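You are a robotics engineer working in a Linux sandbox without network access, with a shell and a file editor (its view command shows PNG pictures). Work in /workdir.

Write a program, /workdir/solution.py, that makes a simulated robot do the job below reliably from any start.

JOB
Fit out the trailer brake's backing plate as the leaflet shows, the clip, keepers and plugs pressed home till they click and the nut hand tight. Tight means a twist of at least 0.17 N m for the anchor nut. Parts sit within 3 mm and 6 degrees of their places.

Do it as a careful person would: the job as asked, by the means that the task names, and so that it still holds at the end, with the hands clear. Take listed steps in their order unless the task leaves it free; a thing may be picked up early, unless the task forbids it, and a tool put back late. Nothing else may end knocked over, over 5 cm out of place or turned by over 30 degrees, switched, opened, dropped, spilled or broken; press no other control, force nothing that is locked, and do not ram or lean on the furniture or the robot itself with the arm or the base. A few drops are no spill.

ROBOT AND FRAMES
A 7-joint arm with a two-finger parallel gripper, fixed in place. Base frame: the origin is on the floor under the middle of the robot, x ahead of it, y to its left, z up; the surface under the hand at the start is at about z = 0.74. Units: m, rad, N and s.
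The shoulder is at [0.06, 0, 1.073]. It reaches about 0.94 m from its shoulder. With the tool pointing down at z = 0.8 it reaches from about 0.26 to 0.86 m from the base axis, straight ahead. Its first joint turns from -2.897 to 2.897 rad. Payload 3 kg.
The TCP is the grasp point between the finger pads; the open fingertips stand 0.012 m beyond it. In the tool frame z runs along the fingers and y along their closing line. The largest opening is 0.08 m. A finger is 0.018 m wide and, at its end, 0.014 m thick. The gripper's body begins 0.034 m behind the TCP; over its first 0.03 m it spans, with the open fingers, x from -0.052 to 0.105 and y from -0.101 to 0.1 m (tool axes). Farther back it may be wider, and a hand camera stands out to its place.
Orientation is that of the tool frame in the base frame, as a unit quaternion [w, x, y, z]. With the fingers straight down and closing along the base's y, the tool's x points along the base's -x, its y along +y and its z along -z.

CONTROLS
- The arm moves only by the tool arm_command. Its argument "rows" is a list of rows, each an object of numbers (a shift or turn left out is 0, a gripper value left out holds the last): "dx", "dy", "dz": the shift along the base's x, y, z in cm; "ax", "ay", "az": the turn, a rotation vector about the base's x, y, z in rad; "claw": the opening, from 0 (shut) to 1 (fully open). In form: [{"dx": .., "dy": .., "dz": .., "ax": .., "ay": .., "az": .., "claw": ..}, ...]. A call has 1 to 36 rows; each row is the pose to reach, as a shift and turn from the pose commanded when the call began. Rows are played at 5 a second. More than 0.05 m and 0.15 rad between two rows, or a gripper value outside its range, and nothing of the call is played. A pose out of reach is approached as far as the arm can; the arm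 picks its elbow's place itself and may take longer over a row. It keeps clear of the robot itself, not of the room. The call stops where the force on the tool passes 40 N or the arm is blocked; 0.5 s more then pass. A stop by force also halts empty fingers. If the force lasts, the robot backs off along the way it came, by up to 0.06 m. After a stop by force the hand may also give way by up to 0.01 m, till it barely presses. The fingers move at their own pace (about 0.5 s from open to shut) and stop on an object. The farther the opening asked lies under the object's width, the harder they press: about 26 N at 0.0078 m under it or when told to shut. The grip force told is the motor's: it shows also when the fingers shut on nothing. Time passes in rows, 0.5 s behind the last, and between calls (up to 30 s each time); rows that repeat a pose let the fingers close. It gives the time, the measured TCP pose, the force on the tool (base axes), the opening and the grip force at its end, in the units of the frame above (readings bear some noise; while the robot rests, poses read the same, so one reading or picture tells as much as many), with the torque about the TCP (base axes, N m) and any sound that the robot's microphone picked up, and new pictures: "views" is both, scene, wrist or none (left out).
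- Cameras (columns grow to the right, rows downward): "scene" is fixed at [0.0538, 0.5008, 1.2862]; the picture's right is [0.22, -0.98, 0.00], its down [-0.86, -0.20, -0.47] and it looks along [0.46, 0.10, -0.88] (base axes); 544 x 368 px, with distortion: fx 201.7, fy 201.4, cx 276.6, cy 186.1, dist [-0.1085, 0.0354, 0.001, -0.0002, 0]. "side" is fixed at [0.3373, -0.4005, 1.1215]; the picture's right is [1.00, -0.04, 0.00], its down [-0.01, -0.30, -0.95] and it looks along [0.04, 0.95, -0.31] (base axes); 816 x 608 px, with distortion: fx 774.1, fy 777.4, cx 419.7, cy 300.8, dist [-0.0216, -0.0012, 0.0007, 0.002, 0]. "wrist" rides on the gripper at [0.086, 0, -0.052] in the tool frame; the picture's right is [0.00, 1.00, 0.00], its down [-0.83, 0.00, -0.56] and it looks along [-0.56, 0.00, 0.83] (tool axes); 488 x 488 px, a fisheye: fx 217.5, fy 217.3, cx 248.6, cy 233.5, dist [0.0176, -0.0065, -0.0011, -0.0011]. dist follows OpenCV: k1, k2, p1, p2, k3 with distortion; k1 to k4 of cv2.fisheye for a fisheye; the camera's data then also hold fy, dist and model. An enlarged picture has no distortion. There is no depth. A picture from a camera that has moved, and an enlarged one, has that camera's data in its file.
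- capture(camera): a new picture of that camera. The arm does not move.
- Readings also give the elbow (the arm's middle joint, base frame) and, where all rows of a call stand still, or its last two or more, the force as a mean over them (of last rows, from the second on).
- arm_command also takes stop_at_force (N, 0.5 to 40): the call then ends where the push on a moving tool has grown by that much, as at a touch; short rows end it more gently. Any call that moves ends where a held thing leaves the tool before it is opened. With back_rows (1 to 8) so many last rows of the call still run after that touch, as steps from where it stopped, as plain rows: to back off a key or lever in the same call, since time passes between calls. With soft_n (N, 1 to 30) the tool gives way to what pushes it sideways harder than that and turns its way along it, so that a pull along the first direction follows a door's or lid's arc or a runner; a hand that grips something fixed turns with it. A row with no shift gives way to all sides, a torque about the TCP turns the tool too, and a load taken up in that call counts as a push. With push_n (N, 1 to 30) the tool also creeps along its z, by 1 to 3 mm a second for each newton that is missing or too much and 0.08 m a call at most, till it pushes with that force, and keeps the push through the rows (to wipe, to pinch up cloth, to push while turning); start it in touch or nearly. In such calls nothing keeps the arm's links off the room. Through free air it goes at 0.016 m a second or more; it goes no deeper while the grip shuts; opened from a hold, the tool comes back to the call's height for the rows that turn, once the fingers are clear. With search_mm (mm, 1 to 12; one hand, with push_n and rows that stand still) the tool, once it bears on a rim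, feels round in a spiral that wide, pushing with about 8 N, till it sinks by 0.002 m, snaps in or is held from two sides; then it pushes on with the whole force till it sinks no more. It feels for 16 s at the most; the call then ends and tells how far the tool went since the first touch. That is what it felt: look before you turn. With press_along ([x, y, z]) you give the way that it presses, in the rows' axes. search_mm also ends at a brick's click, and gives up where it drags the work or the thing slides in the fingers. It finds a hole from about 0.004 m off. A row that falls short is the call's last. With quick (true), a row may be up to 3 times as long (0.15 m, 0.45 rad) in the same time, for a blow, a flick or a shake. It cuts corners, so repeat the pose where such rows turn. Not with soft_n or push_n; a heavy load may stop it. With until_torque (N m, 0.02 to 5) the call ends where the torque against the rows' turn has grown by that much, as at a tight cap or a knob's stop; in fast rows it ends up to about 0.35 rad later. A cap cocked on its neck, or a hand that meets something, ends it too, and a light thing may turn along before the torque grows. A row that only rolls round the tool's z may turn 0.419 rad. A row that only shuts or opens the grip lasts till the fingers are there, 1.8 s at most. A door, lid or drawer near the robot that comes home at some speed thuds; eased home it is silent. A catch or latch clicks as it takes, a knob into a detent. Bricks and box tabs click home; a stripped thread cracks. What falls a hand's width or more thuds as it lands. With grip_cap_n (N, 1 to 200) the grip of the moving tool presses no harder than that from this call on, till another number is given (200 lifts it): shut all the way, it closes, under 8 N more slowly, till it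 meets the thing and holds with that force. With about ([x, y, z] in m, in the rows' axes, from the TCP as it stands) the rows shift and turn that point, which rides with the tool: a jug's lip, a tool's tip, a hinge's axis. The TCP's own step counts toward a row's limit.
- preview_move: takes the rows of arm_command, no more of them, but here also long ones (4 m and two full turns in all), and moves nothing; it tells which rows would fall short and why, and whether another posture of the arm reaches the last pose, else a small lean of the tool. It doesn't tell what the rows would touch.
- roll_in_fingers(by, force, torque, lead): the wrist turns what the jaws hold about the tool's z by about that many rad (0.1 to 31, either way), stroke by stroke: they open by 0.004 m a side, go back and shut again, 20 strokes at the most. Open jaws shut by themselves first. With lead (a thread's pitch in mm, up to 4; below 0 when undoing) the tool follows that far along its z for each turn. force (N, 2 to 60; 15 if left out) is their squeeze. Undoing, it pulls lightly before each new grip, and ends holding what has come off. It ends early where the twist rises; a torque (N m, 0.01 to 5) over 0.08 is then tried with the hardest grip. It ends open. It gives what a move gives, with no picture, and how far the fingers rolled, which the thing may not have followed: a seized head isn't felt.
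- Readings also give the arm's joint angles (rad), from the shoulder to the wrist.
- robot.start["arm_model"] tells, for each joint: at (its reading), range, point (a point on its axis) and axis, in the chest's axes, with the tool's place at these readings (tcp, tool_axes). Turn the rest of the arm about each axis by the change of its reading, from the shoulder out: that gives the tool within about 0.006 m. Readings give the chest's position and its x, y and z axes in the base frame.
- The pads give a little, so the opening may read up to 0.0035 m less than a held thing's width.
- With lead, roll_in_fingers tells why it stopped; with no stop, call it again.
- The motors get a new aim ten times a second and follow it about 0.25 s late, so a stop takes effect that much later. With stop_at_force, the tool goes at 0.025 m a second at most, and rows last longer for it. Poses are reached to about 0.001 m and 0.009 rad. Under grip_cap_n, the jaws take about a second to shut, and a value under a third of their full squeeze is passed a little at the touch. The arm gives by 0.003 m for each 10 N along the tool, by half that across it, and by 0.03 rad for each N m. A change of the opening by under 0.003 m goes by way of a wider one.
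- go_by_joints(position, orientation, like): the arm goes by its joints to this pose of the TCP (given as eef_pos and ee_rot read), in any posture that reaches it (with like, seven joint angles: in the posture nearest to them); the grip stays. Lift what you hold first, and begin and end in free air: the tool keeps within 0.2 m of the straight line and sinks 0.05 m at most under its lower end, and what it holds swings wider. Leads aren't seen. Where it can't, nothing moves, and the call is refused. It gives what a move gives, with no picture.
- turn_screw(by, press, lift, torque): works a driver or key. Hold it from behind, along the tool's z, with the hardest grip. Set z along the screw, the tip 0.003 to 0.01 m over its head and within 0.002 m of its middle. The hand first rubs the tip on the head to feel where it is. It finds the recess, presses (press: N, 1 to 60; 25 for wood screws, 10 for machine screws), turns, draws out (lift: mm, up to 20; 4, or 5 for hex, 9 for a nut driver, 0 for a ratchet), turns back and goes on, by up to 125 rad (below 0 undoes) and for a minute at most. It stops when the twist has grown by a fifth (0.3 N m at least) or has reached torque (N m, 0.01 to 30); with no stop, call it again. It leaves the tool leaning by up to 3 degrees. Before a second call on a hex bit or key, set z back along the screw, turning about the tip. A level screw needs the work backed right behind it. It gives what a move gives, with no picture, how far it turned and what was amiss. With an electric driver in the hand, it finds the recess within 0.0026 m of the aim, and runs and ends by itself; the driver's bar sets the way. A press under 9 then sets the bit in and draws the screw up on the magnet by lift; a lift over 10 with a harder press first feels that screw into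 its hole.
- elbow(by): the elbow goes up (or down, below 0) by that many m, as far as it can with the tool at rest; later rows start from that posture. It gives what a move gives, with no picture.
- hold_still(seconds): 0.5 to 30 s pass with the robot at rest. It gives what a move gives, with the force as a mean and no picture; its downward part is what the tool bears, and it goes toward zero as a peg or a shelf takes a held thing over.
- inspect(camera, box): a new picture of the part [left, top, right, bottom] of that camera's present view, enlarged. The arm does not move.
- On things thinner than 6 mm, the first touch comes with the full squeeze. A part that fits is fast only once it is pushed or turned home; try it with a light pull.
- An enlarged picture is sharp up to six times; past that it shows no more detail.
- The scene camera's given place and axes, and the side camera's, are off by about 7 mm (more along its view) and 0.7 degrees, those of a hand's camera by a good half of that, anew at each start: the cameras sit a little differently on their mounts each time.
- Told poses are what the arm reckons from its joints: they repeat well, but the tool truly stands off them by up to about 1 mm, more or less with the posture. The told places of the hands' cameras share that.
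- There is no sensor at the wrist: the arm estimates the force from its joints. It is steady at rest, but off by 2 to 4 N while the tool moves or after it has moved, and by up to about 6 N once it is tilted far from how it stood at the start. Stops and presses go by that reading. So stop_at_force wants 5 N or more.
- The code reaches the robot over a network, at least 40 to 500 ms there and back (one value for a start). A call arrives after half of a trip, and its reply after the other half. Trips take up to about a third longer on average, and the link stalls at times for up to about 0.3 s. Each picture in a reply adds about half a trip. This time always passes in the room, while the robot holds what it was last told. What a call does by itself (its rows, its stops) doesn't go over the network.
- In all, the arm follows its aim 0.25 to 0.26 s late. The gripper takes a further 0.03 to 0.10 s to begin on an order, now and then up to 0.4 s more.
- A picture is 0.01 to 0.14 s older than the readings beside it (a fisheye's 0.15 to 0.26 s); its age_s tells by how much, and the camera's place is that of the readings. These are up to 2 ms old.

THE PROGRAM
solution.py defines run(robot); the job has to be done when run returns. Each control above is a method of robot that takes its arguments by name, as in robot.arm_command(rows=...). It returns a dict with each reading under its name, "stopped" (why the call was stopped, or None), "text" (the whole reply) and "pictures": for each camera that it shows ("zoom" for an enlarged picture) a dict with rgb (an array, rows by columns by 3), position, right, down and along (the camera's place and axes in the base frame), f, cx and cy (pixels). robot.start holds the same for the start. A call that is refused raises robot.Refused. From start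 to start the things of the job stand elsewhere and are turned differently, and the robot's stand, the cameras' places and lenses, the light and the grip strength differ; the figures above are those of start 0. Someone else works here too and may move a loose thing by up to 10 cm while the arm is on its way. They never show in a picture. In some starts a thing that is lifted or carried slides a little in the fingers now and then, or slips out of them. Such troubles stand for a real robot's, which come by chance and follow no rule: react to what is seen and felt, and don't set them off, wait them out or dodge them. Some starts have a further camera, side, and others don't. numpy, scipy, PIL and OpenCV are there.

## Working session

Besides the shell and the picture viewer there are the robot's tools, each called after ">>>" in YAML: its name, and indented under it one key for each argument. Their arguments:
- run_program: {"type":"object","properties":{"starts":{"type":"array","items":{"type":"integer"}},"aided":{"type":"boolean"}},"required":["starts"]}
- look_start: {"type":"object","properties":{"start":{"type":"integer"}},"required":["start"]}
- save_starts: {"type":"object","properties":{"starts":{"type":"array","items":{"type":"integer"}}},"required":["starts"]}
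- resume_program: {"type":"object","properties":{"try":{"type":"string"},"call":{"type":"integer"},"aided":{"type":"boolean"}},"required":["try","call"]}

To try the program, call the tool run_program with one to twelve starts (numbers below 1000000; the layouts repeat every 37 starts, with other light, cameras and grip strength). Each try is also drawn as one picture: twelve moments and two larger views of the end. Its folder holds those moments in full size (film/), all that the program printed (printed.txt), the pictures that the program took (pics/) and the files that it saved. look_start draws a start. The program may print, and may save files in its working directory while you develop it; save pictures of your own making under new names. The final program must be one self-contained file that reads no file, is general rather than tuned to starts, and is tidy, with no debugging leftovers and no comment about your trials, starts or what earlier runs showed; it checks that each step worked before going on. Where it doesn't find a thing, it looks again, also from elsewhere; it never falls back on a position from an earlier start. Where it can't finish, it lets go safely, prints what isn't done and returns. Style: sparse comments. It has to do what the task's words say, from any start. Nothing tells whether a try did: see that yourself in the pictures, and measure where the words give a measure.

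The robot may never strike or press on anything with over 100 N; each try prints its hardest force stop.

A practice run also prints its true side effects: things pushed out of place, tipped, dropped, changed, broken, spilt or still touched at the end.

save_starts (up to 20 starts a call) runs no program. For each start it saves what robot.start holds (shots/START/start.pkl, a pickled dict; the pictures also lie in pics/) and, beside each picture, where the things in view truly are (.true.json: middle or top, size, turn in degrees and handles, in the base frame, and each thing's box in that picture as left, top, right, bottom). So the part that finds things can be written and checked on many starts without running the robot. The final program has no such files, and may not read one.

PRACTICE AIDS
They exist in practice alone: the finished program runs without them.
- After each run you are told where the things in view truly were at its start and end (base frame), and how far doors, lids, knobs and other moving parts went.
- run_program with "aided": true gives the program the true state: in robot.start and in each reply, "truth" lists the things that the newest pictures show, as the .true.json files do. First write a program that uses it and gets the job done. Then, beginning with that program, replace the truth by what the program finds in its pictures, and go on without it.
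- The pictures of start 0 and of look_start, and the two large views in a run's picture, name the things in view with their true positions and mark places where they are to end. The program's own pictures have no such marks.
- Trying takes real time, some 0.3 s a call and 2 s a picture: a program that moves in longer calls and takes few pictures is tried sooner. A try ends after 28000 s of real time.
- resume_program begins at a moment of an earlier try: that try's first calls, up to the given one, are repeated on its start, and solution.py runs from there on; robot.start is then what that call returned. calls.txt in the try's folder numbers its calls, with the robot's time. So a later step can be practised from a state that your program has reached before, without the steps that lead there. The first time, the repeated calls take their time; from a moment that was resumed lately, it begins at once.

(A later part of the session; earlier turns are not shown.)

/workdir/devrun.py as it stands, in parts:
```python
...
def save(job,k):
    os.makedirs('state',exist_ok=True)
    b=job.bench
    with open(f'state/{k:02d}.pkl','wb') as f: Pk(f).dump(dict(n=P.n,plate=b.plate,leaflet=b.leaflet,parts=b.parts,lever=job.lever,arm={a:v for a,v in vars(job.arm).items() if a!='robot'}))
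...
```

>>> run_program:
  starts: [73,74,75,76,77,78,79,80,81,82,83,84]

```text
start 73: the program ran to its end; ended at 912 s after 447 calls; force stops 0; side effects: none; picture: runs/023_start73/film.png
truly, at the start (base frame, m): curved magnet lever middle [0.471, 0.332, 0.782], turned -45.0 degrees; short green spring middle [0.4, 0.068, 0.751], turned 167.0 degrees; round brake magnet middle [0.471, -0.002, 0.757], turned -59.0 degrees; brown lined brake shoe middle [0.365, 0.487, 0.767], turned 54.0 degrees; grey lined brake shoe middle [0.796, -0.026, 0.769], turned -45.0 degrees; star wheel adjuster middle [0.742, -0.182, 0.763], turned -42.0 degrees; spring seat middle [0.766, 0.125, 0.76], turned -45.0 degrees; red hold down spring middle [0.801, 0.184, 0.751], turned -132.0 degrees; spring seat middle [0.799, 0.092, 0.76], turned -45.0 degrees; red hold down spring middle [0.609, -0.104, 0.76], turned -85.0 degrees; wide anchor washer middle [0.601, -0.042, 0.759], turned -45.0 degrees; white magnet clip middle [0.35, 0.36, 0.756], turned -93.0 degrees; gold spring keeper middle [0.901, -0.079, 0.75], turned -98.0 degrees; rubber blanking plug middle [0.757, 0.072, 0.758], turned -134.0 degrees; gold spring keeper middle [0.802, -0.249, 0.746], turned 21.0 degrees; rubber blanking plug middle [0.875, 0.137, 0.749], turned -121.0 degrees
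truly, at the end (base frame, m): curved magnet lever middle [0.549, 0.185, 0.786], turned -45.0 degrees; short green spring middle [0.528, 0.124, 0.775], turned -167.0 degrees; round brake magnet middle [0.527, 0.124, 0.791], turned 48.0 degrees; brown lined brake shoe middle [0.521, 0.219, 0.781], turned -45.0 degrees; grey lined brake shoe middle [0.623, 0.119, 0.781], turned -45.0 degrees; star wheel adjuster middle [0.496, 0.092, 0.779], turned -45.0 degrees; spring seat middle [0.5, 0.236, 0.786], turned 140.0 degrees; red hold down spring middle [0.64, 0.096, 0.8], turned -57.0 degrees; spring seat middle [0.639, 0.096, 0.786], turned -120.0 degrees; red hold down spring middle [0.499, 0.236, 0.8], turned 0.0 degrees; wide anchor washer middle [0.642, 0.238, 0.785], turned 47.0 degrees; white magnet clip middle [0.528, 0.124, 0.809], turned -108.0 degrees; gold spring keeper middle [0.639, 0.096, 0.817], turned -146.0 degrees; rubber blanking plug middle [0.631, 0.155, 0.772], turned -100.0 degrees; gold spring keeper middle [0.499, 0.236, 0.817], turned 107.0 degrees; rubber blanking plug middle [0.6, 0.112, 0.772], turned 173.0 degrees

start 74: the program ran to its end; ended at 1226 s after 585 calls; force stops 0; side effects: none; picture: runs/023_start74/film.png
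truly, at the start (base frame, m): curved magnet lever middle [0.223, 0.65, 0.782], turned -45.0 degrees; short green spring middle [-0.006, 0.66, 0.755], turned 115.0 degrees; round brake magnet middle [0.012, 0.583, 0.759], turned 9.0 degrees; brown lined brake shoe middle [0.113, 0.782, 0.769], turned 50.0 degrees; grey lined brake shoe middle [0.548, 0.292, 0.769], turned -45.0 degrees; star wheel adjuster middle [0.508, 0.125, 0.763], turned 130.0 degrees; spring seat middle [0.518, 0.443, 0.76], turned -45.0 degrees; red hold down spring middle [0.301, 0.233, 0.751], turned 19.0 degrees; spring seat middle [0.552, 0.41, 0.76], turned -45.0 degrees; red hold down spring middle [0.438, 0.337, 0.76], turned 140.0 degrees; wide anchor washer middle [0.354, 0.276, 0.759], turned -45.0 degrees; white magnet clip middle [0.071, 0.443, 0.747], turned 149.0 degrees; gold spring keeper middle [0.626, 0.226, 0.754], turned 73.0 degrees; rubber blanking plug middle [0.589, 0.451, 0.751], turned -47.0 degrees; gold spring keeper middle [0.675, 0.492, 0.746], turned 53.0 degrees; rubber blanking plug middle [0.601, 0.167, 0.751], turned 43.0 degrees
truly, at the end (base frame, m): curved magnet lever middle [0.3, 0.504, 0.786], turned -46.0 degrees; short green spring middle [0.278, 0.442, 0.775], turned 50.0 degrees; round brake magnet middle [0.278, 0.443, 0.791], turned -16.0 degrees; brown lined brake shoe middle [0.274, 0.538, 0.781], turned -45.0 degrees; grey lined brake shoe middle [0.375, 0.437, 0.781], turned -45.0 degrees; star wheel adjuster middle [0.247, 0.411, 0.779], turned 136.0 degrees; spring seat middle [0.253, 0.554, 0.786], turned -19.0 degrees; red hold down spring middle [0.253, 0.554, 0.8], turned -66.0 degrees; spring seat middle [0.392, 0.415, 0.786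], turned -140.0 degrees; red hold down spring middle [0.392, 0.415, 0.8], turned 115.0 degrees; wide anchor washer middle [0.394, 0.557, 0.785], turned -139.0 degrees; white magnet clip middle [0.278, 0.442, 0.809], turned -126.0 degrees; gold spring keeper middle [0.252, 0.554, 0.817], turned 128.0 degrees; rubber blanking plug middle [0.353, 0.43, 0.772], turned -161.0 degrees; gold spring keeper middle [0.392, 0.414, 0.817], turned 68.0 degrees; rubber blanking plug middle [0.383, 0.473, 0.772], turned -2.0 degrees

start 75: the program ran to its end; ended at 1034 s after 499 calls; force stops 0; side effects: none; picture: runs/023_start75/film.png
truly, at the start (base frame, m): curved magnet lever middle [0.506, 0.509, 0.782], turned -45.0 degrees; short green spring middle [0.598, 0.577, 0.746], turned -60.0 degrees; round brake magnet middle [0.38, 0.315, 0.759], turned 145.0 degrees; brown lined brake shoe middle [0.33, 0.614, 0.768], turned -16.0 degrees; grey lined brake shoe middle [0.908, 0.111, 0.769], turned 97.0 degrees; star wheel adjuster middle [0.753, -0.043, 0.763], turned -132.0 degrees; spring seat middle [0.801, 0.302, 0.76], turned -45.0 degrees; red hold down spring middle [0.676, 0.107, 0.76], turned -1.0 degrees; spring seat middle [0.834, 0.269, 0.76], turned -45.0 degrees; red hold down spring middle [0.701, 0.142, 0.76], turned -155.0 degrees; wide anchor washer middle [0.636, 0.134, 0.759], turned -45.0 degrees; white magnet clip middle [0.554, 0.165, 0.756], turned -141.0 degrees; gold spring keeper middle [0.839, -0.028, 0.745], turned -18.0 degrees; rubber blanking plug middle [0.521, 0.136, 0.749], turned -107.0 degrees; gold spring keeper middle [0.762, 0.214, 0.754], turned -157.0 degrees; rubber blanking plug middle [0.739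, 0.045, 0.758], turned -25.0 degrees
truly, at the end (base frame, m): curved magnet lever middle [0.584, 0.362, 0.786], turned -45.0 degrees; short green spring middle [0.562, 0.3, 0.775], turned -85.0 degrees; round brake magnet middle [0.563, 0.3, 0.791], turned 110.0 degrees; brown lined brake shoe middle [0.557, 0.397, 0.781], turned -45.0 degrees; grey lined brake shoe middle [0.658, 0.295, 0.781], turned -45.0 degrees; star wheel adjuster middle [0.531, 0.269, 0.779], turned -45.0 degrees; spring seat middle [0.535, 0.413, 0.786], turned -10.0 degrees; red hold down spring middle [0.535, 0.413, 0.8], turned -46.0 degrees; spring seat middle [0.675, 0.272, 0.786], turned -35.0 degrees; red hold down spring middle [0.675, 0.273, 0.8], turned 160.0 degrees; wide anchor washer middle [0.676, 0.416, 0.785], turned 47.0 degrees; white magnet clip middle [0.563, 0.3, 0.809], turned -136.0 degrees; gold spring keeper middle [0.675, 0.273, 0.817], turned -60.0 degrees; rubber blanking plug middle [0.666, 0.332, 0.772], turned 18.0 degrees; gold spring keeper middle [0.535, 0.413, 0.817], turned -153.0 degrees; rubber blanking plug middle [0.636, 0.289, 0.771], turned 50.0 degrees

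start 76: the program ran to its end; ended at 924 s after 455 calls; force stops 0; side effects: none; picture: runs/023_start76/film.png
truly, at the start (base frame, m): curved magnet lever middle [0.471, 0.473, 0.782], turned -45.0 degrees; short green spring middle [0.286, 0.408, 0.755], turned -43.0 degrees; round brake magnet middle [0.279, 0.603, 0.756], turned 73.0 degrees; brown lined brake shoe middle [0.384, 0.541, 0.769], turned -45.0 degrees; grey lined brake shoe middle [0.796, 0.115, 0.769], turned -45.0 degrees; star wheel adjuster middle [0.916, -0.036, 0.754], turned -138.0 degrees; spring seat middle [0.766, 0.267, 0.76], turned -45.0 degrees; red hold down spring middle [0.674, 0.039, 0.76], turned 52.0 degrees; spring seat middle [0.799, 0.233, 0.76], turned -45.0 degrees; red hold down spring middle [0.68, 0.145, 0.76], turned -43.0 degrees; wide anchor washer middle [0.601, 0.099, 0.759], turned -45.0 degrees; white magnet clip middle [0.332, 0.372, 0.756], turned 180.0 degrees; gold spring keeper middle [0.729, 0.378, 0.746], turned 35.0 degrees; rubber blanking plug middle [0.649, -0.044, 0.749], turned 21.0 degrees; gold spring keeper middle [0.718, 0.216, 0.754], turned 120.0 degrees; rubber blanking plug middle [0.748, -0.076, 0.758], turned -135.0 degrees
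truly, at the end (base frame, m): curved magnet lever middle [0.566, 0.318, 0.786], turned -43.0 degrees; short green spring middle [0.547, 0.256, 0.775], turned -135.0 degrees; round brake magnet middle [0.547, 0.256, 0.791], turned 12.0 degrees; brown lined brake shoe middle [0.538, 0.351, 0.781], turned -42.0 degrees; grey lined brake shoe middle [0.644, 0.256, 0.781], turned -43.0 degrees; star wheel adjuster middle [0.518, 0.224, 0.779], turned 138.0 degrees; spring seat middle [0.515, 0.366, 0.786], turned -36.0 degrees; red hold down spring middle [0.515, 0.367, 0.8], turned 129.0 degrees; spring seat middle [0.662, 0.234, 0.786], turned -119.0 degrees; red hold down spring middle [0.663, 0.235, 0.8], turned -36.0 degrees; wide anchor washer middle [0.657, 0.375, 0.785], turned 55.0 degrees; white magnet clip middle [0.548, 0.256, 0.809], turned 148.0 degrees; gold spring keeper middle [0.516, 0.367, 0.817], turned 82.0 degrees; rubber blanking plug middle [0.651, 0.293, 0.771], turned -1.0 degrees; gold spring keeper middle [0.663, 0.234, 0.817], turned 129.0 degrees; rubber blanking plug middle [0.623, 0.248, 0.771], turned -48.0 degrees
Stopped: the nut did not come tight. Not done: nut.

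start 77: the program ran to its end; ended at 938 s after 463 calls; force stops 0; side effects: none; picture: runs/023_start77/film.png
truly, at the start (base frame, m): curved magnet lever middle [0.4, 0.473, 0.782], turned -45.0 degrees; short green spring middle [0.471, 0.54, 0.755], turned 43.0 degrees; round brake magnet middle [0.24, 0.331, 0.759], turned -152.0 degrees; brown lined brake shoe middle [0.251, 0.615, 0.766], turned -128.0 degrees; grey lined brake shoe middle [0.725, 0.115, 0.769], turned -45.0 degrees; star wheel adjuster middle [0.624, -0.046, 0.763], turned -160.0 degrees; spring seat middle [0.695, 0.267, 0.76], turned -45.0 degrees; red hold down spring middle [0.549, 0.009, 0.76], turned -133.0 degrees; spring seat middle [0.728, 0.233, 0.76], turned -45.0 degrees; red hold down spring middle [0.576, 0.486, 0.751], turned -63.0 degrees; wide anchor washer middle [0.53, 0.099, 0.759], turned -45.0 degrees; white magnet clip middle [0.169, 0.354, 0.747], turned -20.0 degrees; gold spring keeper middle [0.473, 0.083, 0.754], turned -147.0 degrees; rubber blanking plug middle [0.684, 0.363, 0.749], turned -175.0 degrees; gold spring keeper middle [0.778, 0.004, 0.746], turned 173.0 degrees; rubber blanking plug middle [0.383, 0.12, 0.749], turned -13.0 degrees
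truly, at the end (base frame, m): curved magnet lever middle [0.477, 0.326, 0.786], turned -45.0 degrees; short green spring middle [0.456, 0.264, 0.775], turned 58.0 degrees; round brake magnet middle [0.457, 0.264, 0.791], turned 179.0 degrees; brown lined brake shoe middle [0.45, 0.361, 0.781], turned -45.0 degrees; grey lined brake shoe middle [0.552, 0.26, 0.781], turned -44.0 degrees; star wheel adjuster middle [0.424, 0.234, 0.779], turned -45.0 degrees; spring seat middle [0.428, 0.378, 0.786], turned -20.0 degrees; red hold down spring middle [0.428, 0.378, 0.8], turned -58.0 degrees; spring seat middle [0.569, 0.238, 0.786], turned 80.0 degrees; red hold down spring middle [0.568, 0.238, 0.8], turned 13.0 degrees; wide anchor washer middle [0.571, 0.38, 0.785], turned 40.0 degrees; white magnet clip middle [0.456, 0.264, 0.809], turned -65.0 degrees; gold spring keeper middle [0.428, 0.378, 0.817], turned -102.0 degrees; rubber blanking plug middle [0.53, 0.254, 0.771], turned -96.0 degrees; gold spring keeper middle [0.569, 0.238, 0.817], turned -170.0 degrees; rubber blanking plug middle [0.56, 0.297, 0.771], turned -171.0 degrees

start 78: the program ran to its end; ended at 980 s after 488 calls; force stops 0; side effects: none; picture: runs/023_start78/film.png
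truly, at the start (base frame, m): curved magnet lever middle [0.435, 0.367, 0.782], turned -45.0 degrees; short green spring middle [0.417, 0.051, 0.751], turned -131.0 degrees; round brake magnet middle [0.247, 0.288, 0.759], turned -30.0 degrees; brown lined brake shoe middle [0.344, 0.518, 0.769], turned -76.0 degrees; grey lined brake shoe middle [0.76, 0.009, 0.769], turned -45.0 degrees; star wheel adjuster middle [0.688, -0.189, 0.763], turned 10.0 degrees; spring seat middle [0.73, 0.161, 0.76], turned -45.0 degrees; red hold down spring middle [0.488, -0.047, 0.751], turned 131.0 degrees; spring seat middle [0.764, 0.127, 0.76], turned -45.0 degrees; red hold down spring middle [0.391, 0.098, 0.76], turned -25.0 degrees; wide anchor washer middle [0.566, -0.007, 0.759], turned -45.0 degrees; white magnet clip middle [0.363, 0.144, 0.756], turned 126.0 degrees; gold spring keeper middle [0.627, 0.061, 0.754], turned -72.0 degrees; rubber blanking plug middle [0.484, 0.023, 0.758], turned -117.0 degrees; gold spring keeper middle [0.853, -0.015, 0.754], turned 97.0 degrees; rubber blanking plug middle [0.548, -0.103, 0.751], turned -46.0 degrees
truly, at the end (base frame, m): curved magnet lever middle [0.512, 0.222, 0.786], turned -45.0 degrees; short green spring middle [0.49, 0.161, 0.775], turned 2.0 degrees; round brake magnet middle [0.491, 0.16, 0.791], turned -116.0 degrees; brown lined brake shoe middle [0.486, 0.255, 0.781], turned -45.0 degrees; grey lined brake shoe middle [0.588, 0.154, 0.781], turned -45.0 degrees; star wheel adjuster middle [0.459, 0.128, 0.779], turned -45.0 degrees; spring seat middle [0.464, 0.272, 0.786], turned -30.0 degrees; red hold down spring middle [0.604, 0.132, 0.8], turned -174.0 degrees; spring seat middle [0.604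, 0.131, 0.786], turned 70.0 degrees; red hold down spring middle [0.464, 0.272, 0.8], turned -81.0 degrees; wide anchor washer middle [0.606, 0.274, 0.785], turned 38.0 degrees; white magnet clip middle [0.491, 0.16, 0.809], turned 115.0 degrees; gold spring keeper middle [0.464, 0.271, 0.817], turned 31.0 degrees; rubber blanking plug middle [0.595, 0.191, 0.771], turned -93.0 degrees; gold spring keeper middle [0.604, 0.132, 0.817], turned 121.0 degrees; rubber blanking plug middle [0.565, 0.148, 0.771], turned 13.0 degrees

start 79: the program ran to its end; ended at 987 s after 412 calls; force stops 0; side effects: none; picture: runs/023_start79/film.png
truly, at the start (base frame, m): curved magnet lever middle [0.506, 0.297, 0.782], turned -45.0 degrees; short green spring middle [0.316, 0.387, 0.755], turned -42.0 degrees; round brake magnet middle [0.302, 0.227, 0.759], turned -81.0 degrees; brown lined brake shoe middle [0.419, 0.365, 0.769], turned -45.0 degrees; grey lined brake shoe middle [0.831, -0.062, 0.769], turned -45.0 degrees; star wheel adjuster middle [0.657, -0.196, 0.754], turned -35.0 degrees; spring seat middle [0.801, 0.09, 0.76], turned -45.0 degrees; red hold down spring middle [0.61, -0.146, 0.751], turned 102.0 degrees; spring seat middle [0.834, 0.057, 0.76], turned -45.0 degrees; red hold down spring middle [0.756, -0.211, 0.76], turned 105.0 degrees; wide anchor washer middle [0.636, -0.078, 0.759], turned -45.0 degrees; white magnet clip middle [0.357, 0.149, 0.756], turned 121.0 degrees; gold spring keeper middle [0.532, -0.05, 0.754], turned -23.0 degrees; rubber blanking plug middle [0.798, 0.03, 0.759], turned 6.0 degrees; gold spring keeper middle [0.464, 0.035, 0.754], turned -107.0 degrees; rubber blanking plug middle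 [0.897, -0.137, 0.758], turned -161.0 degrees
truly, at the end (base frame, m): curved magnet lever middle [0.583, 0.149, 0.786], turned -45.0 degrees; short green spring middle [0.563, 0.088, 0.775], turned -117.0 degrees; round brake magnet middle [0.562, 0.087, 0.791], turned -125.0 degrees; brown lined brake shoe middle [0.557, 0.184, 0.781], turned -45.0 degrees; grey lined brake shoe middle [0.658, 0.083, 0.781], turned -45.0 degrees; star wheel adjuster middle [0.532, 0.057, 0.779], turned -45.0 degrees; spring seat middle [0.535, 0.2, 0.786], turned -40.0 degrees; red hold down spring middle [0.535, 0.2, 0.8], turned -173.0 degrees; spring seat middle [0.675, 0.06, 0.786], turned -100.0 degrees; red hold down spring middle [0.675, 0.06, 0.8], turned 80.0 degrees; wide anchor washer middle [0.676, 0.203, 0.785], turned 40.0 degrees; white magnet clip middle [0.562, 0.088, 0.809], turned 97.0 degrees; gold spring keeper middle [0.675, 0.061, 0.817], turned 2.0 degrees; rubber blanking plug middle [0.666, 0.12, 0.771], turned -11.0 degrees; gold spring keeper middle [0.534, 0.201, 0.817], turned -123.0 degrees; rubber blanking plug middle [0.636, 0.077, 0.771], turned 154.0 degrees

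start 80: the program ran to its end; ended at 876 s after 403 calls; force stops 0; side effects: none; picture: runs/023_start80/film.png
truly, at the start (base frame, m): curved magnet lever middle [0.294, 0.65, 0.782], turned -45.0 degrees; short green spring middle [0.154, 0.489, 0.755], turned -78.0 degrees; round brake magnet middle [0.087, 0.514, 0.756], turned 135.0 degrees; brown lined brake shoe middle [0.207, 0.718, 0.769], turned -45.0 degrees; grey lined brake shoe middle [0.619, 0.292, 0.769], turned -45.0 degrees; star wheel adjuster middle [0.633, 0.139, 0.754], turned 45.0 degrees; spring seat middle [0.589, 0.443, 0.76], turned -45.0 degrees; red hold down spring middle [0.287, 0.337, 0.76], turned 137.0 degrees; spring seat middle [0.622, 0.41, 0.76], turned -45.0 degrees; red hold down spring middle [0.447, 0.662, 0.751], turned 86.0 degrees; wide anchor washer middle [0.424, 0.276, 0.759], turned -45.0 degrees; white magnet clip middle [0.163, 0.799, 0.756], turned 150.0 degrees; gold spring keeper middle [0.535, 0.571, 0.746], turned 29.0 degrees; rubber blanking plug middle [0.472, 0.133, 0.749], turned -66.0 degrees; gold spring keeper middle [0.71, 0.434, 0.746], turned -74.0 degrees; rubber blanking plug middle [0.558, 0.128, 0.758], turned 76.0 degrees
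truly, at the end (base frame, m): curved magnet lever middle [0.371, 0.503, 0.786], turned -45.0 degrees; short green spring middle [0.349, 0.442, 0.775], turned -62.0 degrees; round brake magnet middle [0.35, 0.442, 0.791], turned 101.0 degrees; brown lined brake shoe middle [0.344, 0.538, 0.781], turned -45.0 degrees; grey lined brake shoe middle [0.446, 0.436, 0.781], turned -44.0 degrees; star wheel adjuster middle [0.32, 0.411, 0.779], turned 135.0 degrees; spring seat middle [0.323, 0.554, 0.786], turned -19.0 degrees; red hold down spring middle [0.322, 0.555, 0.8], turned -147.0 degrees; spring seat middle [0.463, 0.415, 0.786], turned -96.0 degrees; red hold down spring middle [0.462, 0.414, 0.8], turned 1.0 degrees; wide anchor washer middle [0.465, 0.557, 0.785], turned 52.0 degrees; white magnet clip middle [0.349, 0.442, 0.809], turned 114.0 degrees; gold spring keeper middle [0.322, 0.554, 0.817], turned 104.0 degrees; rubber blanking plug middle [0.454, 0.474, 0.772], turned 179.0 degrees; gold spring keeper middle [0.463, 0.414, 0.817], turned -69.0 degrees; rubber blanking plug middle [0.423, 0.431, 0.771], turned 130.0 degrees

start 81: the program ran to its end; ended at 1095 s after 522 calls; force stops 0; side effects: none; picture: runs/023_start81/film.png
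truly, at the start (base frame, m): curved magnet lever middle [0.364, 0.65, 0.782], turned -45.0 degrees; short green spring middle [0.37, 0.346, 0.755], turned -107.0 degrees; round brake magnet middle [0.12, 0.558, 0.756], turned 54.0 degrees; brown lined brake shoe middle [0.254, 0.746, 0.769], turned -41.0 degrees; grey lined brake shoe middle [0.69, 0.292, 0.769], turned -45.0 degrees; star wheel adjuster middle [0.576, 0.173, 0.767], turned -45.0 degrees; spring seat middle [0.66, 0.443, 0.76], turned -45.0 degrees; red hold down spring middle [0.528, 0.124, 0.751], turned -82.0 degrees; spring seat middle [0.693, 0.41, 0.76], turned -45.0 degrees; red hold down spring middle [0.778, 0.257, 0.76], turned 21.0 degrees; wide anchor washer middle [0.495, 0.276, 0.759], turned -45.0 degrees; white magnet clip middle [0.148, 0.64, 0.756], turned 14.0 degrees; gold spring keeper middle [0.614, 0.354, 0.754], turned -83.0 degrees; rubber blanking plug middle [0.575, 0.086, 0.751], turned 130.0 degrees; gold spring keeper middle [0.723, 0.182, 0.754], turned -153.0 degrees; rubber blanking plug middle [0.441, 0.204, 0.749], turned 147.0 degrees
truly, at the end (base frame, m): curved magnet lever middle [0.441, 0.503, 0.786], turned -46.0 degrees; short green spring middle [0.419, 0.443, 0.775], turned -97.0 degrees; round brake magnet middle [0.419, 0.443, 0.791], turned 17.0 degrees; brown lined brake shoe middle [0.415, 0.538, 0.781], turned -45.0 degrees; grey lined brake shoe middle [0.517, 0.436, 0.781], turned -45.0 degrees; star wheel adjuster middle [0.389, 0.41, 0.779], turned -45.0 degrees; spring seat middle [0.394, 0.554, 0.786], turned -40.0 degrees; spring seat middle [0.533, 0.415, 0.786], turned 60.0 degrees; red hold down spring middle [0.534, 0.414,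 0.8], turned -23.0 degrees; wide anchor washer middle [0.536, 0.557, 0.785], turned 40.0 degrees; white magnet clip middle [0.419, 0.442, 0.809], turned -2.0 degrees; gold spring keeper middle [0.393, 0.554, 0.817], turned -68.0 degrees; rubber blanking plug middle [0.494, 0.431, 0.771], turned -146.0 degrees; gold spring keeper middle [0.533, 0.414, 0.817], turned -118.0 degrees; rubber blanking plug middle [0.524, 0.473, 0.771], turned -124.0 degrees; anchor nut middle [0.535, 0.556, 0.793], turned -51.0 degrees

start 82: the program ran to its end; ended at 1097 s after 450 calls; force stops 0; side effects: none; picture: runs/023_start82/film.png
truly, at the start (base frame, m): curved magnet lever middle [0.435, 0.509, 0.782], turned -45.0 degrees; short green spring middle [0.322, 0.26, 0.746], turned -98.0 degrees; round brake magnet middle [0.269, 0.385, 0.759], turned -49.0 degrees; brown lined brake shoe middle [0.274, 0.644, 0.769], turned 143.0 degrees; grey lined brake shoe middle [0.846, 0.124, 0.769], turned 123.0 degrees; star wheel adjuster middle [0.647, 0.031, 0.767], turned -45.0 degrees; spring seat middle [0.73, 0.302, 0.76], turned -45.0 degrees; red hold down spring middle [0.842, 0.282, 0.748], turned -47.0 degrees; spring seat middle [0.764, 0.269, 0.76], turned -45.0 degrees; red hold down spring middle [0.689, 0.276, 0.76], turned 136.0 degrees; wide anchor washer middle [0.566, 0.134, 0.759], turned -45.0 degrees; white magnet clip middle [0.401, 0.208, 0.751], turned -27.0 degrees; gold spring keeper middle [0.613, 0.001, 0.751], turned -49.0 degrees; rubber blanking plug middle [0.457, 0.186, 0.758], turned 3.0 degrees; gold spring keeper middle [0.704, -0.04, 0.754], turned 73.0 degrees; rubber blanking plug middle [0.495, 0.098, 0.749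], turned 147.0 degrees
truly, at the end (base frame, m): curved magnet lever middle [0.513, 0.362, 0.786], turned -45.0 degrees; short green spring middle [0.492, 0.301, 0.775], turned -113.0 degrees; round brake magnet middle [0.492, 0.301, 0.791], turned -104.0 degrees; brown lined brake shoe middle [0.486, 0.397, 0.781], turned -45.0 degrees; grey lined brake shoe middle [0.588, 0.295, 0.781], turned -45.0 degrees; star wheel adjuster middle [0.462, 0.268, 0.779], turned -45.0 degrees; spring seat middle [0.464, 0.413, 0.786], turned -40.0 degrees; red hold down spring middle [0.604, 0.273, 0.8], turned -27.0 degrees; spring seat middle [0.604, 0.273, 0.786], turned -90.0 degrees; red hold down spring middle [0.464, 0.413, 0.8], turned 150.0 degrees; wide anchor washer middle [0.607, 0.415, 0.785], turned 19.0 degrees; white magnet clip middle [0.492, 0.301, 0.809], turned -43.0 degrees; gold spring keeper middle [0.464, 0.413, 0.817], turned 42.0 degrees; rubber blanking plug middle [0.595, 0.332, 0.772], turned 29.0 degrees; gold spring keeper middle [0.604, 0.273, 0.817], turned -152.0 degrees; rubber blanking plug middle [0.565, 0.289, 0.771], turned -139.0 degrees

start 83: the program ran to its end; ended at 952 s after 458 calls; force stops 0; side effects: none; picture: runs/023_start83/film.png
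truly, at the start (base frame, m): curved magnet lever middle [0.294, 0.509, 0.782], turned -45.0 degrees; short green spring middle [0.189, 0.436, 0.755], turned 18.0 degrees; round brake magnet middle [0.102, 0.404, 0.759], turned 80.0 degrees; brown lined brake shoe middle [0.204, 0.679, 0.766], turned 4.0 degrees; grey lined brake shoe middle [0.657, 0.058, 0.766], turned -142.0 degrees; star wheel adjuster middle [0.505, 0.031, 0.767], turned -45.0 degrees; spring seat middle [0.589, 0.302, 0.76], turned -45.0 degrees; red hold down spring middle [0.55, 0.263, 0.76], turned -45.0 degrees; spring seat middle [0.622, 0.269, 0.76], turned -45.0 degrees; red hold down spring middle [0.616, 0.351, 0.751], turned 123.0 degrees; wide anchor washer middle [0.424, 0.134, 0.759], turned -45.0 degrees; white magnet clip middle [0.192, 0.25, 0.747], turned -134.0 degrees; gold spring keeper middle [0.695, 0.299, 0.746], turned 126.0 degrees; rubber blanking plug middle [0.607, -0.07, 0.751], turned -167.0 degrees; gold spring keeper middle [0.34, 0.112, 0.746], turned 37.0 degrees; rubber blanking plug middle [0.679, 0.238, 0.758], turned -102.0 degrees
truly, at the end (base frame, m): curved magnet lever middle [0.371, 0.362, 0.786], turned -45.0 degrees; short green spring middle [0.351, 0.301, 0.775], turned 3.0 degrees; round brake magnet middle [0.351, 0.301, 0.791], turned 36.0 degrees; brown lined brake shoe middle [0.345, 0.397, 0.781], turned -45.0 degrees; grey lined brake shoe middle [0.446, 0.295, 0.781], turned -45.0 degrees; star wheel adjuster middle [0.318, 0.269, 0.779], turned -45.0 degrees; spring seat middle [0.322, 0.413, 0.786], turned -45.0 degrees; red hold down spring middle [0.322, 0.413, 0.8], turned -60.0 degrees; spring seat middle [0.462, 0.273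, 0.786], turned -101.0 degrees; red hold down spring middle [0.463, 0.273, 0.8], turned 38.0 degrees; wide anchor washer middle [0.464, 0.415, 0.785], turned 21.0 degrees; white magnet clip middle [0.351, 0.301, 0.809], turned -149.0 degrees; gold spring keeper middle [0.463, 0.273, 0.817], turned 141.0 degrees; rubber blanking plug middle [0.454, 0.332, 0.772], turned 156.0 degrees; gold spring keeper middle [0.323, 0.413, 0.817], turned 62.0 degrees; rubber blanking plug middle [0.424, 0.289, 0.771], turned -47.0 degrees

start 84: the program ran to its end; ended at 1165 s after 545 calls; force stops 0; side effects: none; picture: runs/023_start84/film.png
truly, at the start (base frame, m): curved magnet lever middle [0.471, 0.473, 0.782], turned -45.0 degrees; short green spring middle [0.276, 0.419, 0.755], turned -53.0 degrees; round brake magnet middle [0.333, 0.656, 0.756], turned 154.0 degrees; brown lined brake shoe middle [0.384, 0.541, 0.769], turned -45.0 degrees; grey lined brake shoe middle [0.863, 0.1, 0.769], turned -27.0 degrees; star wheel adjuster middle [0.592, 0.008, 0.754], turned -55.0 degrees; spring seat middle [0.766, 0.267, 0.76], turned -45.0 degrees; red hold down spring middle [0.836, 0.281, 0.751], turned 121.0 degrees; spring seat middle [0.799, 0.233, 0.76], turned -45.0 degrees; red hold down spring middle [0.715, 0.402, 0.751], turned 148.0 degrees; wide anchor washer middle [0.601, 0.099, 0.759], turned -45.0 degrees; white magnet clip middle [0.245, 0.381, 0.756], turned 52.0 degrees; gold spring keeper middle [0.379, 0.2, 0.745], turned -56.0 degrees; rubber blanking plug middle [0.713, -0.081, 0.758], turned 83.0 degrees; gold spring keeper middle [0.711, 0.001, 0.754], turned 115.0 degrees; rubber blanking plug middle [0.721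, 0.147, 0.758], turned 48.0 degrees
truly, at the end (base frame, m): curved magnet lever middle [0.548, 0.327, 0.786], turned -45.0 degrees; short green spring middle [0.527, 0.266, 0.775], turned -149.0 degrees; round brake magnet middle [0.527, 0.266, 0.791], turned 90.0 degrees; brown lined brake shoe middle [0.522, 0.362, 0.781], turned -45.0 degrees; grey lined brake shoe middle [0.623, 0.26, 0.781], turned -45.0 degrees; star wheel adjuster middle [0.495, 0.234, 0.779], turned -45.0 degrees; spring seat middle [0.5, 0.378, 0.786], turned -40.0 degrees; red hold down spring middle [0.64, 0.237, 0.8], turned -135.0 degrees; spring seat middle [0.639, 0.238, 0.786], turned -120.0 degrees; red hold down spring middle [0.5, 0.377, 0.8], turned -126.0 degrees; wide anchor washer middle [0.642, 0.38, 0.785], turned 40.0 degrees; white magnet clip middle [0.527, 0.266, 0.809], turned -3.0 degrees; gold spring keeper middle [0.499, 0.377, 0.817], turned 38.0 degrees; rubber blanking plug middle [0.63, 0.297, 0.771], turned 107.0 degrees; gold spring keeper middle [0.639, 0.237, 0.817], turned 120.0 degrees; rubber blanking plug middle [0.6, 0.254, 0.772], turned 124.0 degrees
```

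```bash
cd /workdir && ls runs/023_start76 runs/023_start76/film; tail -32 runs/023_start76/calls.txt | cut -c1-330; ls runs/023_start76/pics | tail -12
```

```text
runs/023_start76:
calls.txt
film
film.png
pics
printed.txt
solution.py

runs/023_start76/film:
00_0s.png
01_28s.png
02_74s.png
03_99s.png
04_146s.png
05_187s.png
06_267s.png
07_333s.png
08_464s.png
09_588s.png
10_825s.png
11_924s.png
424 695.3 s inspect
425 698.1 s arm_command
426 698.2 s inspect
427 699.3 s arm_command
428 702.1 s arm_command
429 703.3 s arm_command
430 705.5 s arm_command
431 705.6 s inspect
432 710.3 s arm_command
433 710.4 s inspect
434 710.8 s capture
435 712.1 s arm_command
436 713.1 s arm_command
437 714.1 s arm_command
438 716.7 s arm_command
439 766.5 s roll_in_fingers
440 767.3 s arm_command
441 825.0 s roll_in_fingers
442 825.8 s arm_command
443 901.9 s roll_in_fingers
444 903.5 s arm_command
445 905.6 s roll_in_fingers
446 907.2 s arm_command
447 909.3 s roll_in_fingers
448 910.9 s arm_command
449 913.0 s roll_in_fingers
450 914.6 s arm_command
451 916.7 s roll_in_fingers
452 918.3 s arm_command
453 920.0 s arm_command
454 922.0 s arm_command
455 924.4 s arm_command
469_zoom.json
469_zoom.png
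471_zoom.json
471_zoom.png
473_zoom.json
473_zoom.png
478_zoom.json
478_zoom.png
480_zoom.json
480_zoom.png
481_wrist.json
481_wrist.png
```

View /workdir/runs/023_start76/film.png

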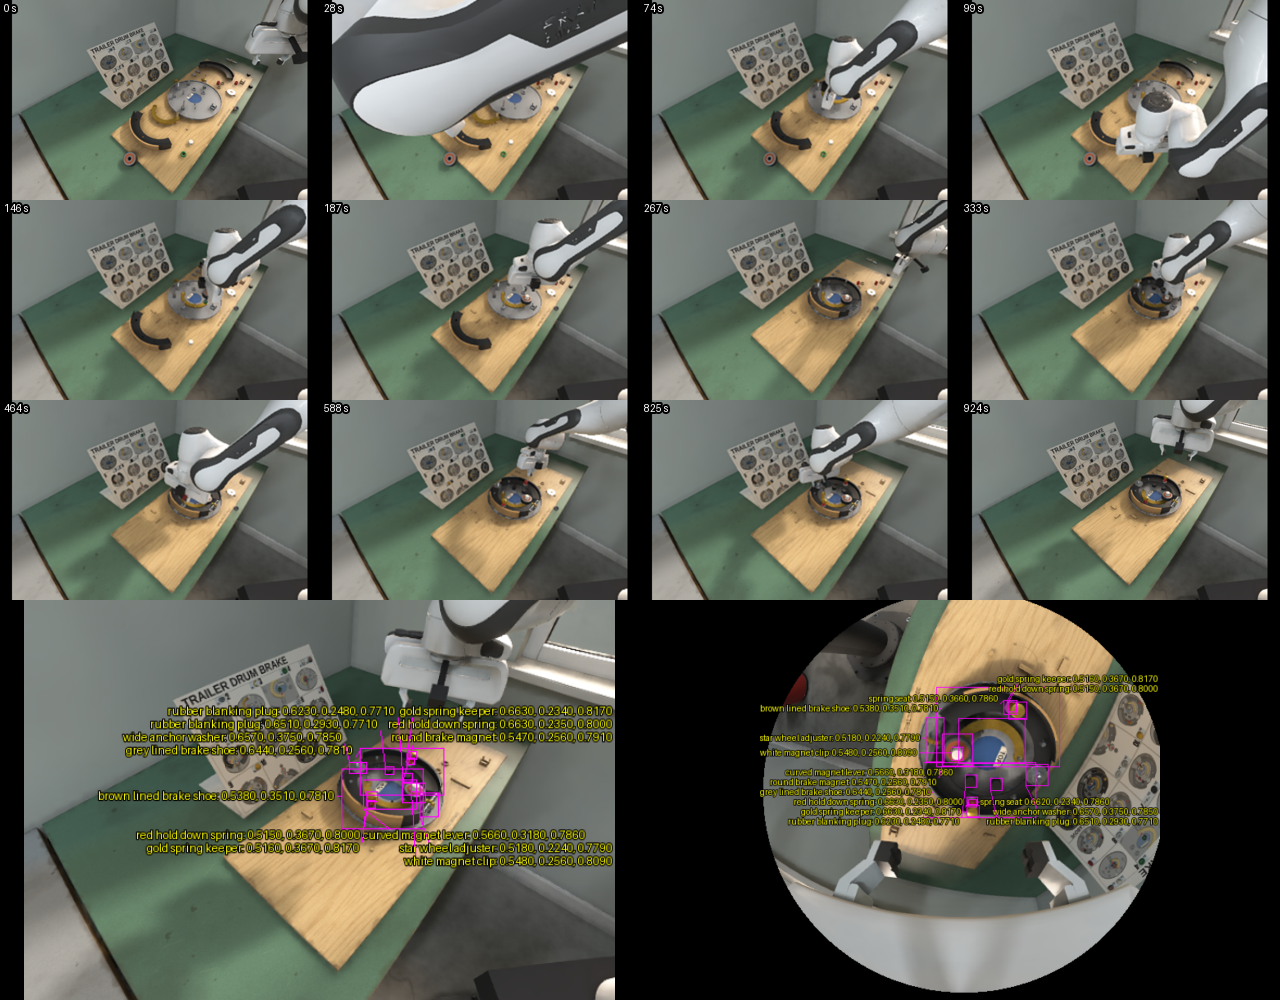

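```bash
cd /workdir
cat > solution.py <<'EOF'
def run(robot):
    print(robot.start["text"])
    robot.inspect(camera="wrist", box=[170, 200, 330, 360])
    r = robot.roll_in_fingers(by=25, force=15, lead=1.3, torque=0.32)
    print(r["text"])
    robot.capture(camera="wrist")
    robot.inspect(camera="wrist", box=[170, 200, 330, 360])
EOF
```

```text
(no output)
```

>>> resume_program:
  try: "023_start76"
  call: 442

```text
start 76: the program ran to its end; ended at 890 s after 4 calls; force stops 0; side effects: none; picture: runs/024_start76/film.png
truly, at the start (base frame, m): curved magnet lever middle [0.471, 0.473, 0.782], turned -45.0 degrees; short green spring middle [0.286, 0.408, 0.755], turned -43.0 degrees; round brake magnet middle [0.279, 0.603, 0.756], turned 73.0 degrees; brown lined brake shoe middle [0.384, 0.541, 0.769], turned -45.0 degrees; grey lined brake shoe middle [0.796, 0.115, 0.769], turned -45.0 degrees; star wheel adjuster middle [0.916, -0.036, 0.754], turned -138.0 degrees; spring seat middle [0.766, 0.267, 0.76], turned -45.0 degrees; red hold down spring middle [0.674, 0.039, 0.76], turned 52.0 degrees; spring seat middle [0.799, 0.233, 0.76], turned -45.0 degrees; red hold down spring middle [0.68, 0.145, 0.76], turned -43.0 degrees; wide anchor washer middle [0.601, 0.099, 0.759], turned -45.0 degrees; white magnet clip middle [0.332, 0.372, 0.756], turned 180.0 degrees; gold spring keeper middle [0.729, 0.378, 0.746], turned 35.0 degrees; rubber blanking plug middle [0.649, -0.044, 0.749], turned 21.0 degrees; gold spring keeper middle [0.718, 0.216, 0.754], turned 120.0 degrees; rubber blanking plug middle [0.748, -0.076, 0.758], turned -135.0 degrees
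truly, at the end (base frame, m): curved magnet lever middle [0.547, 0.326, 0.786], turned -46.0 degrees; short green spring middle [0.525, 0.265, 0.775], turned -138.0 degrees; round brake magnet middle [0.526, 0.265, 0.791], turned 10.0 degrees; brown lined brake shoe middle [0.522, 0.361, 0.781], turned -45.0 degrees; grey lined brake shoe middle [0.623, 0.26, 0.781], turned -44.0 degrees; star wheel adjuster middle [0.496, 0.235, 0.779], turned 135.0 degrees; spring seat middle [0.5, 0.377, 0.786], turned -39.0 degrees; red hold down spring middle [0.499, 0.377, 0.8], turned 127.0 degrees; spring seat middle [0.639, 0.238, 0.786], turned -120.0 degrees; red hold down spring middle [0.64, 0.237, 0.8], turned -38.0 degrees; wide anchor washer middle [0.641, 0.379, 0.785], turned 18.0 degrees; white magnet clip middle [0.526, 0.265, 0.809], turned 145.0 degrees; gold spring keeper middle [0.499, 0.378, 0.817], turned 80.0 degrees; rubber blanking plug middle [0.63, 0.297, 0.771], turned -4.0 degrees; gold spring keeper middle [0.639, 0.238, 0.817], turned 126.0 degrees; rubber blanking plug middle [0.6, 0.254, 0.771], turned -50.0 degrees
time: 825.8
eef_pos: [0.6417, 0.3797, 0.8003]
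ee_rot: [0.004, -0.127, 0.992, -0.007]
force: [-0.7, -0.9, 0.7]
wrist_torque: [-0.25, 0.01, -0.07]
opening: 0.0348
grip_force: 0.1
joint angles: [0.534, 0.805, 0.054, 1.588, -0.08, 0.749, 0.375]
elbow: [0.3029, 0.1491, 1.233]
joints allow a turn about the tool's z of: [2.094, -4.363]
chest position: [-0.0002, -0.0, 1.0729]
chest axes: [[1.0, 0.0, 0.0], [0.0, 1.0, 0.0], [0.0, 0.0, 1.0]]
time: 889.5
eef_pos: [0.6417, 0.3778, 0.8004]
ee_rot: [0.007, 0.674, 0.739, -0.005]
force: [0.6, -1.0, 0.4]
mean force: [0.49, -0.84, 0.33]
wrist_torque: [-0.13, 0.09, 0.18]
opening: 0.0348
grip_force: 0.1
joint angles: [0.792, 0.826, -0.251, 1.581, 0.241, 0.773, 1.923]
elbow: [0.276, 0.1899, 1.229]
chest position: [-0.0002, -0.0, 1.0729]
chest axes: [[1.0, 0.0, 0.0], [0.0, 1.0, 0.0], [0.0, 0.0, 1.0]]
fingers rolled: 17.453
strokes: 7
```

```bash
cd /workdir && cat > solution.py <<'EOF'
def run(robot):
    print(robot.start["text"])
    robot.capture(camera="wrist")
    robot.inspect(camera="wrist", box=[170, 200, 330, 360])
    robot.inspect(camera="scene", box=[200, 100, 400, 300])
EOF
```

```text
(no output)
```

>>> resume_program:
  try: "023_start76"
  call: 443

```text
start 76: the program ran to its end; ended at 902 s after 3 calls; force stops 0; side effects: br nut is still touched; picture: runs/025_start76/film.png
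truly, at the start (base frame, m): curved magnet lever middle [0.471, 0.473, 0.782], turned -45.0 degrees; short green spring middle [0.286, 0.408, 0.755], turned -43.0 degrees; round brake magnet middle [0.279, 0.603, 0.756], turned 73.0 degrees; brown lined brake shoe middle [0.384, 0.541, 0.769], turned -45.0 degrees; grey lined brake shoe middle [0.796, 0.115, 0.769], turned -45.0 degrees; star wheel adjuster middle [0.916, -0.036, 0.754], turned -138.0 degrees; spring seat middle [0.766, 0.267, 0.76], turned -45.0 degrees; red hold down spring middle [0.674, 0.039, 0.76], turned 52.0 degrees; spring seat middle [0.799, 0.233, 0.76], turned -45.0 degrees; red hold down spring middle [0.68, 0.145, 0.76], turned -43.0 degrees; wide anchor washer middle [0.601, 0.099, 0.759], turned -45.0 degrees; white magnet clip middle [0.332, 0.372, 0.756], turned 180.0 degrees; gold spring keeper middle [0.729, 0.378, 0.746], turned 35.0 degrees; rubber blanking plug middle [0.649, -0.044, 0.749], turned 21.0 degrees; gold spring keeper middle [0.718, 0.216, 0.754], turned 120.0 degrees; rubber blanking plug middle [0.748, -0.076, 0.758], turned -135.0 degrees
truly, at the end (base frame, m): curved magnet lever middle [0.566, 0.318, 0.786], turned -43.0 degrees; short green spring middle [0.547, 0.256, 0.775], turned -135.0 degrees; round brake magnet middle [0.547, 0.256, 0.791], turned 13.0 degrees; brown lined brake shoe middle [0.538, 0.351, 0.781], turned -42.0 degrees; grey lined brake shoe middle [0.644, 0.256, 0.781], turned -43.0 degrees; star wheel adjuster middle [0.517, 0.224, 0.779], turned 138.0 degrees; spring seat middle [0.515, 0.366, 0.786], turned -36.0 degrees; red hold down spring middle [0.514, 0.367, 0.8], turned 129.0 degrees; spring seat middle [0.662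, 0.234, 0.786], turned -119.0 degrees; red hold down spring middle [0.662, 0.235, 0.8], turned -36.0 degrees; wide anchor washer middle [0.657, 0.376, 0.785], turned 55.0 degrees; white magnet clip middle [0.548, 0.256, 0.809], turned 148.0 degrees; gold spring keeper middle [0.516, 0.367, 0.817], turned 82.0 degrees; rubber blanking plug middle [0.65, 0.293, 0.771], turned -1.0 degrees; gold spring keeper middle [0.662, 0.234, 0.817], turned 129.0 degrees; rubber blanking plug middle [0.623, 0.248, 0.771], turned -47.0 degrees
time: 901.9
eef_pos: [0.6369, 0.3831, 0.8016]
ee_rot: [0.006, 0.211, 0.977, -0.008]
force: [-0.5, -0.9, 1.0]
mean force: [-0.43, -0.6, 0.99]
wrist_torque: [-0.15, 0.29, 0.16]
opening: 0.0
grip_force: 27.9
joint angles: [0.66, 0.799, -0.082, 1.597, 0.058, 0.749, 0.986]
elbow: [0.2882, 0.169, 1.234]
chest position: [-0.0002, -0.0, 1.0729]
chest axes: [[1.0, 0.0, 0.0], [0.0, 1.0, 0.0], [0.0, 0.0, 1.0]]
fingers rolled: 10.332
strokes: 5
stopped: the grip shut on nothing
```

```bash
cd /workdir && ls runs/025_start76 runs/025_start76/pics runs/025_start76/film runs/024_start76/pics; python3 - <<'EOF'
from PIL import Image
import glob
fs=sorted(glob.glob('runs/024_start76/pics/*zoom.png'))+sorted(glob.glob('runs/025_start76/pics/*.png'))
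print(fs)
fs=[f for f in fs if 'zoom' in f or 'wrist' in f][-6:]
W=Image.new('RGB',(488*3,488*2))
for k,f in enumerate(fs): W.paste(Image.open(f).resize((488,488)),(488*(k%3),488*(k//3)))
W.save('tmp/s.png'); print(fs)
EOF
```

```text
runs/024_start76/pics:
493_zoom.json
493_zoom.png
496_wrist.json
496_wrist.png
497_zoom.json
497_zoom.png

runs/025_start76:
calls.txt
film
film.png
pics
printed.txt
solution.py

runs/025_start76/film:
00_825s.png
01_825s.png
02_825s.png
03_902s.png
04_902s.png
05_902s.png
06_902s.png
07_902s.png
08_902s.png
09_902s.png
10_902s.png
11_902s.png

runs/025_start76/pics:
496_wrist.json
496_wrist.png
497_zoom.json
497_zoom.png
498_zoom.json
498_zoom.png
['runs/024_start76/pics/493_zoom.png', 'runs/024_start76/pics/497_zoom.png', 'runs/025_start76/pics/496_wrist.png', 'runs/025_start76/pics/497_zoom.png', 'runs/025_start76/pics/498_zoom.png']
['runs/024_start76/pics/493_zoom.png', 'runs/024_start76/pics/497_zoom.png', 'runs/025_start76/pics/496_wrist.png', 'runs/025_start76/pics/497_zoom.png', 'runs/025_start76/pics/498_zoom.png']
```

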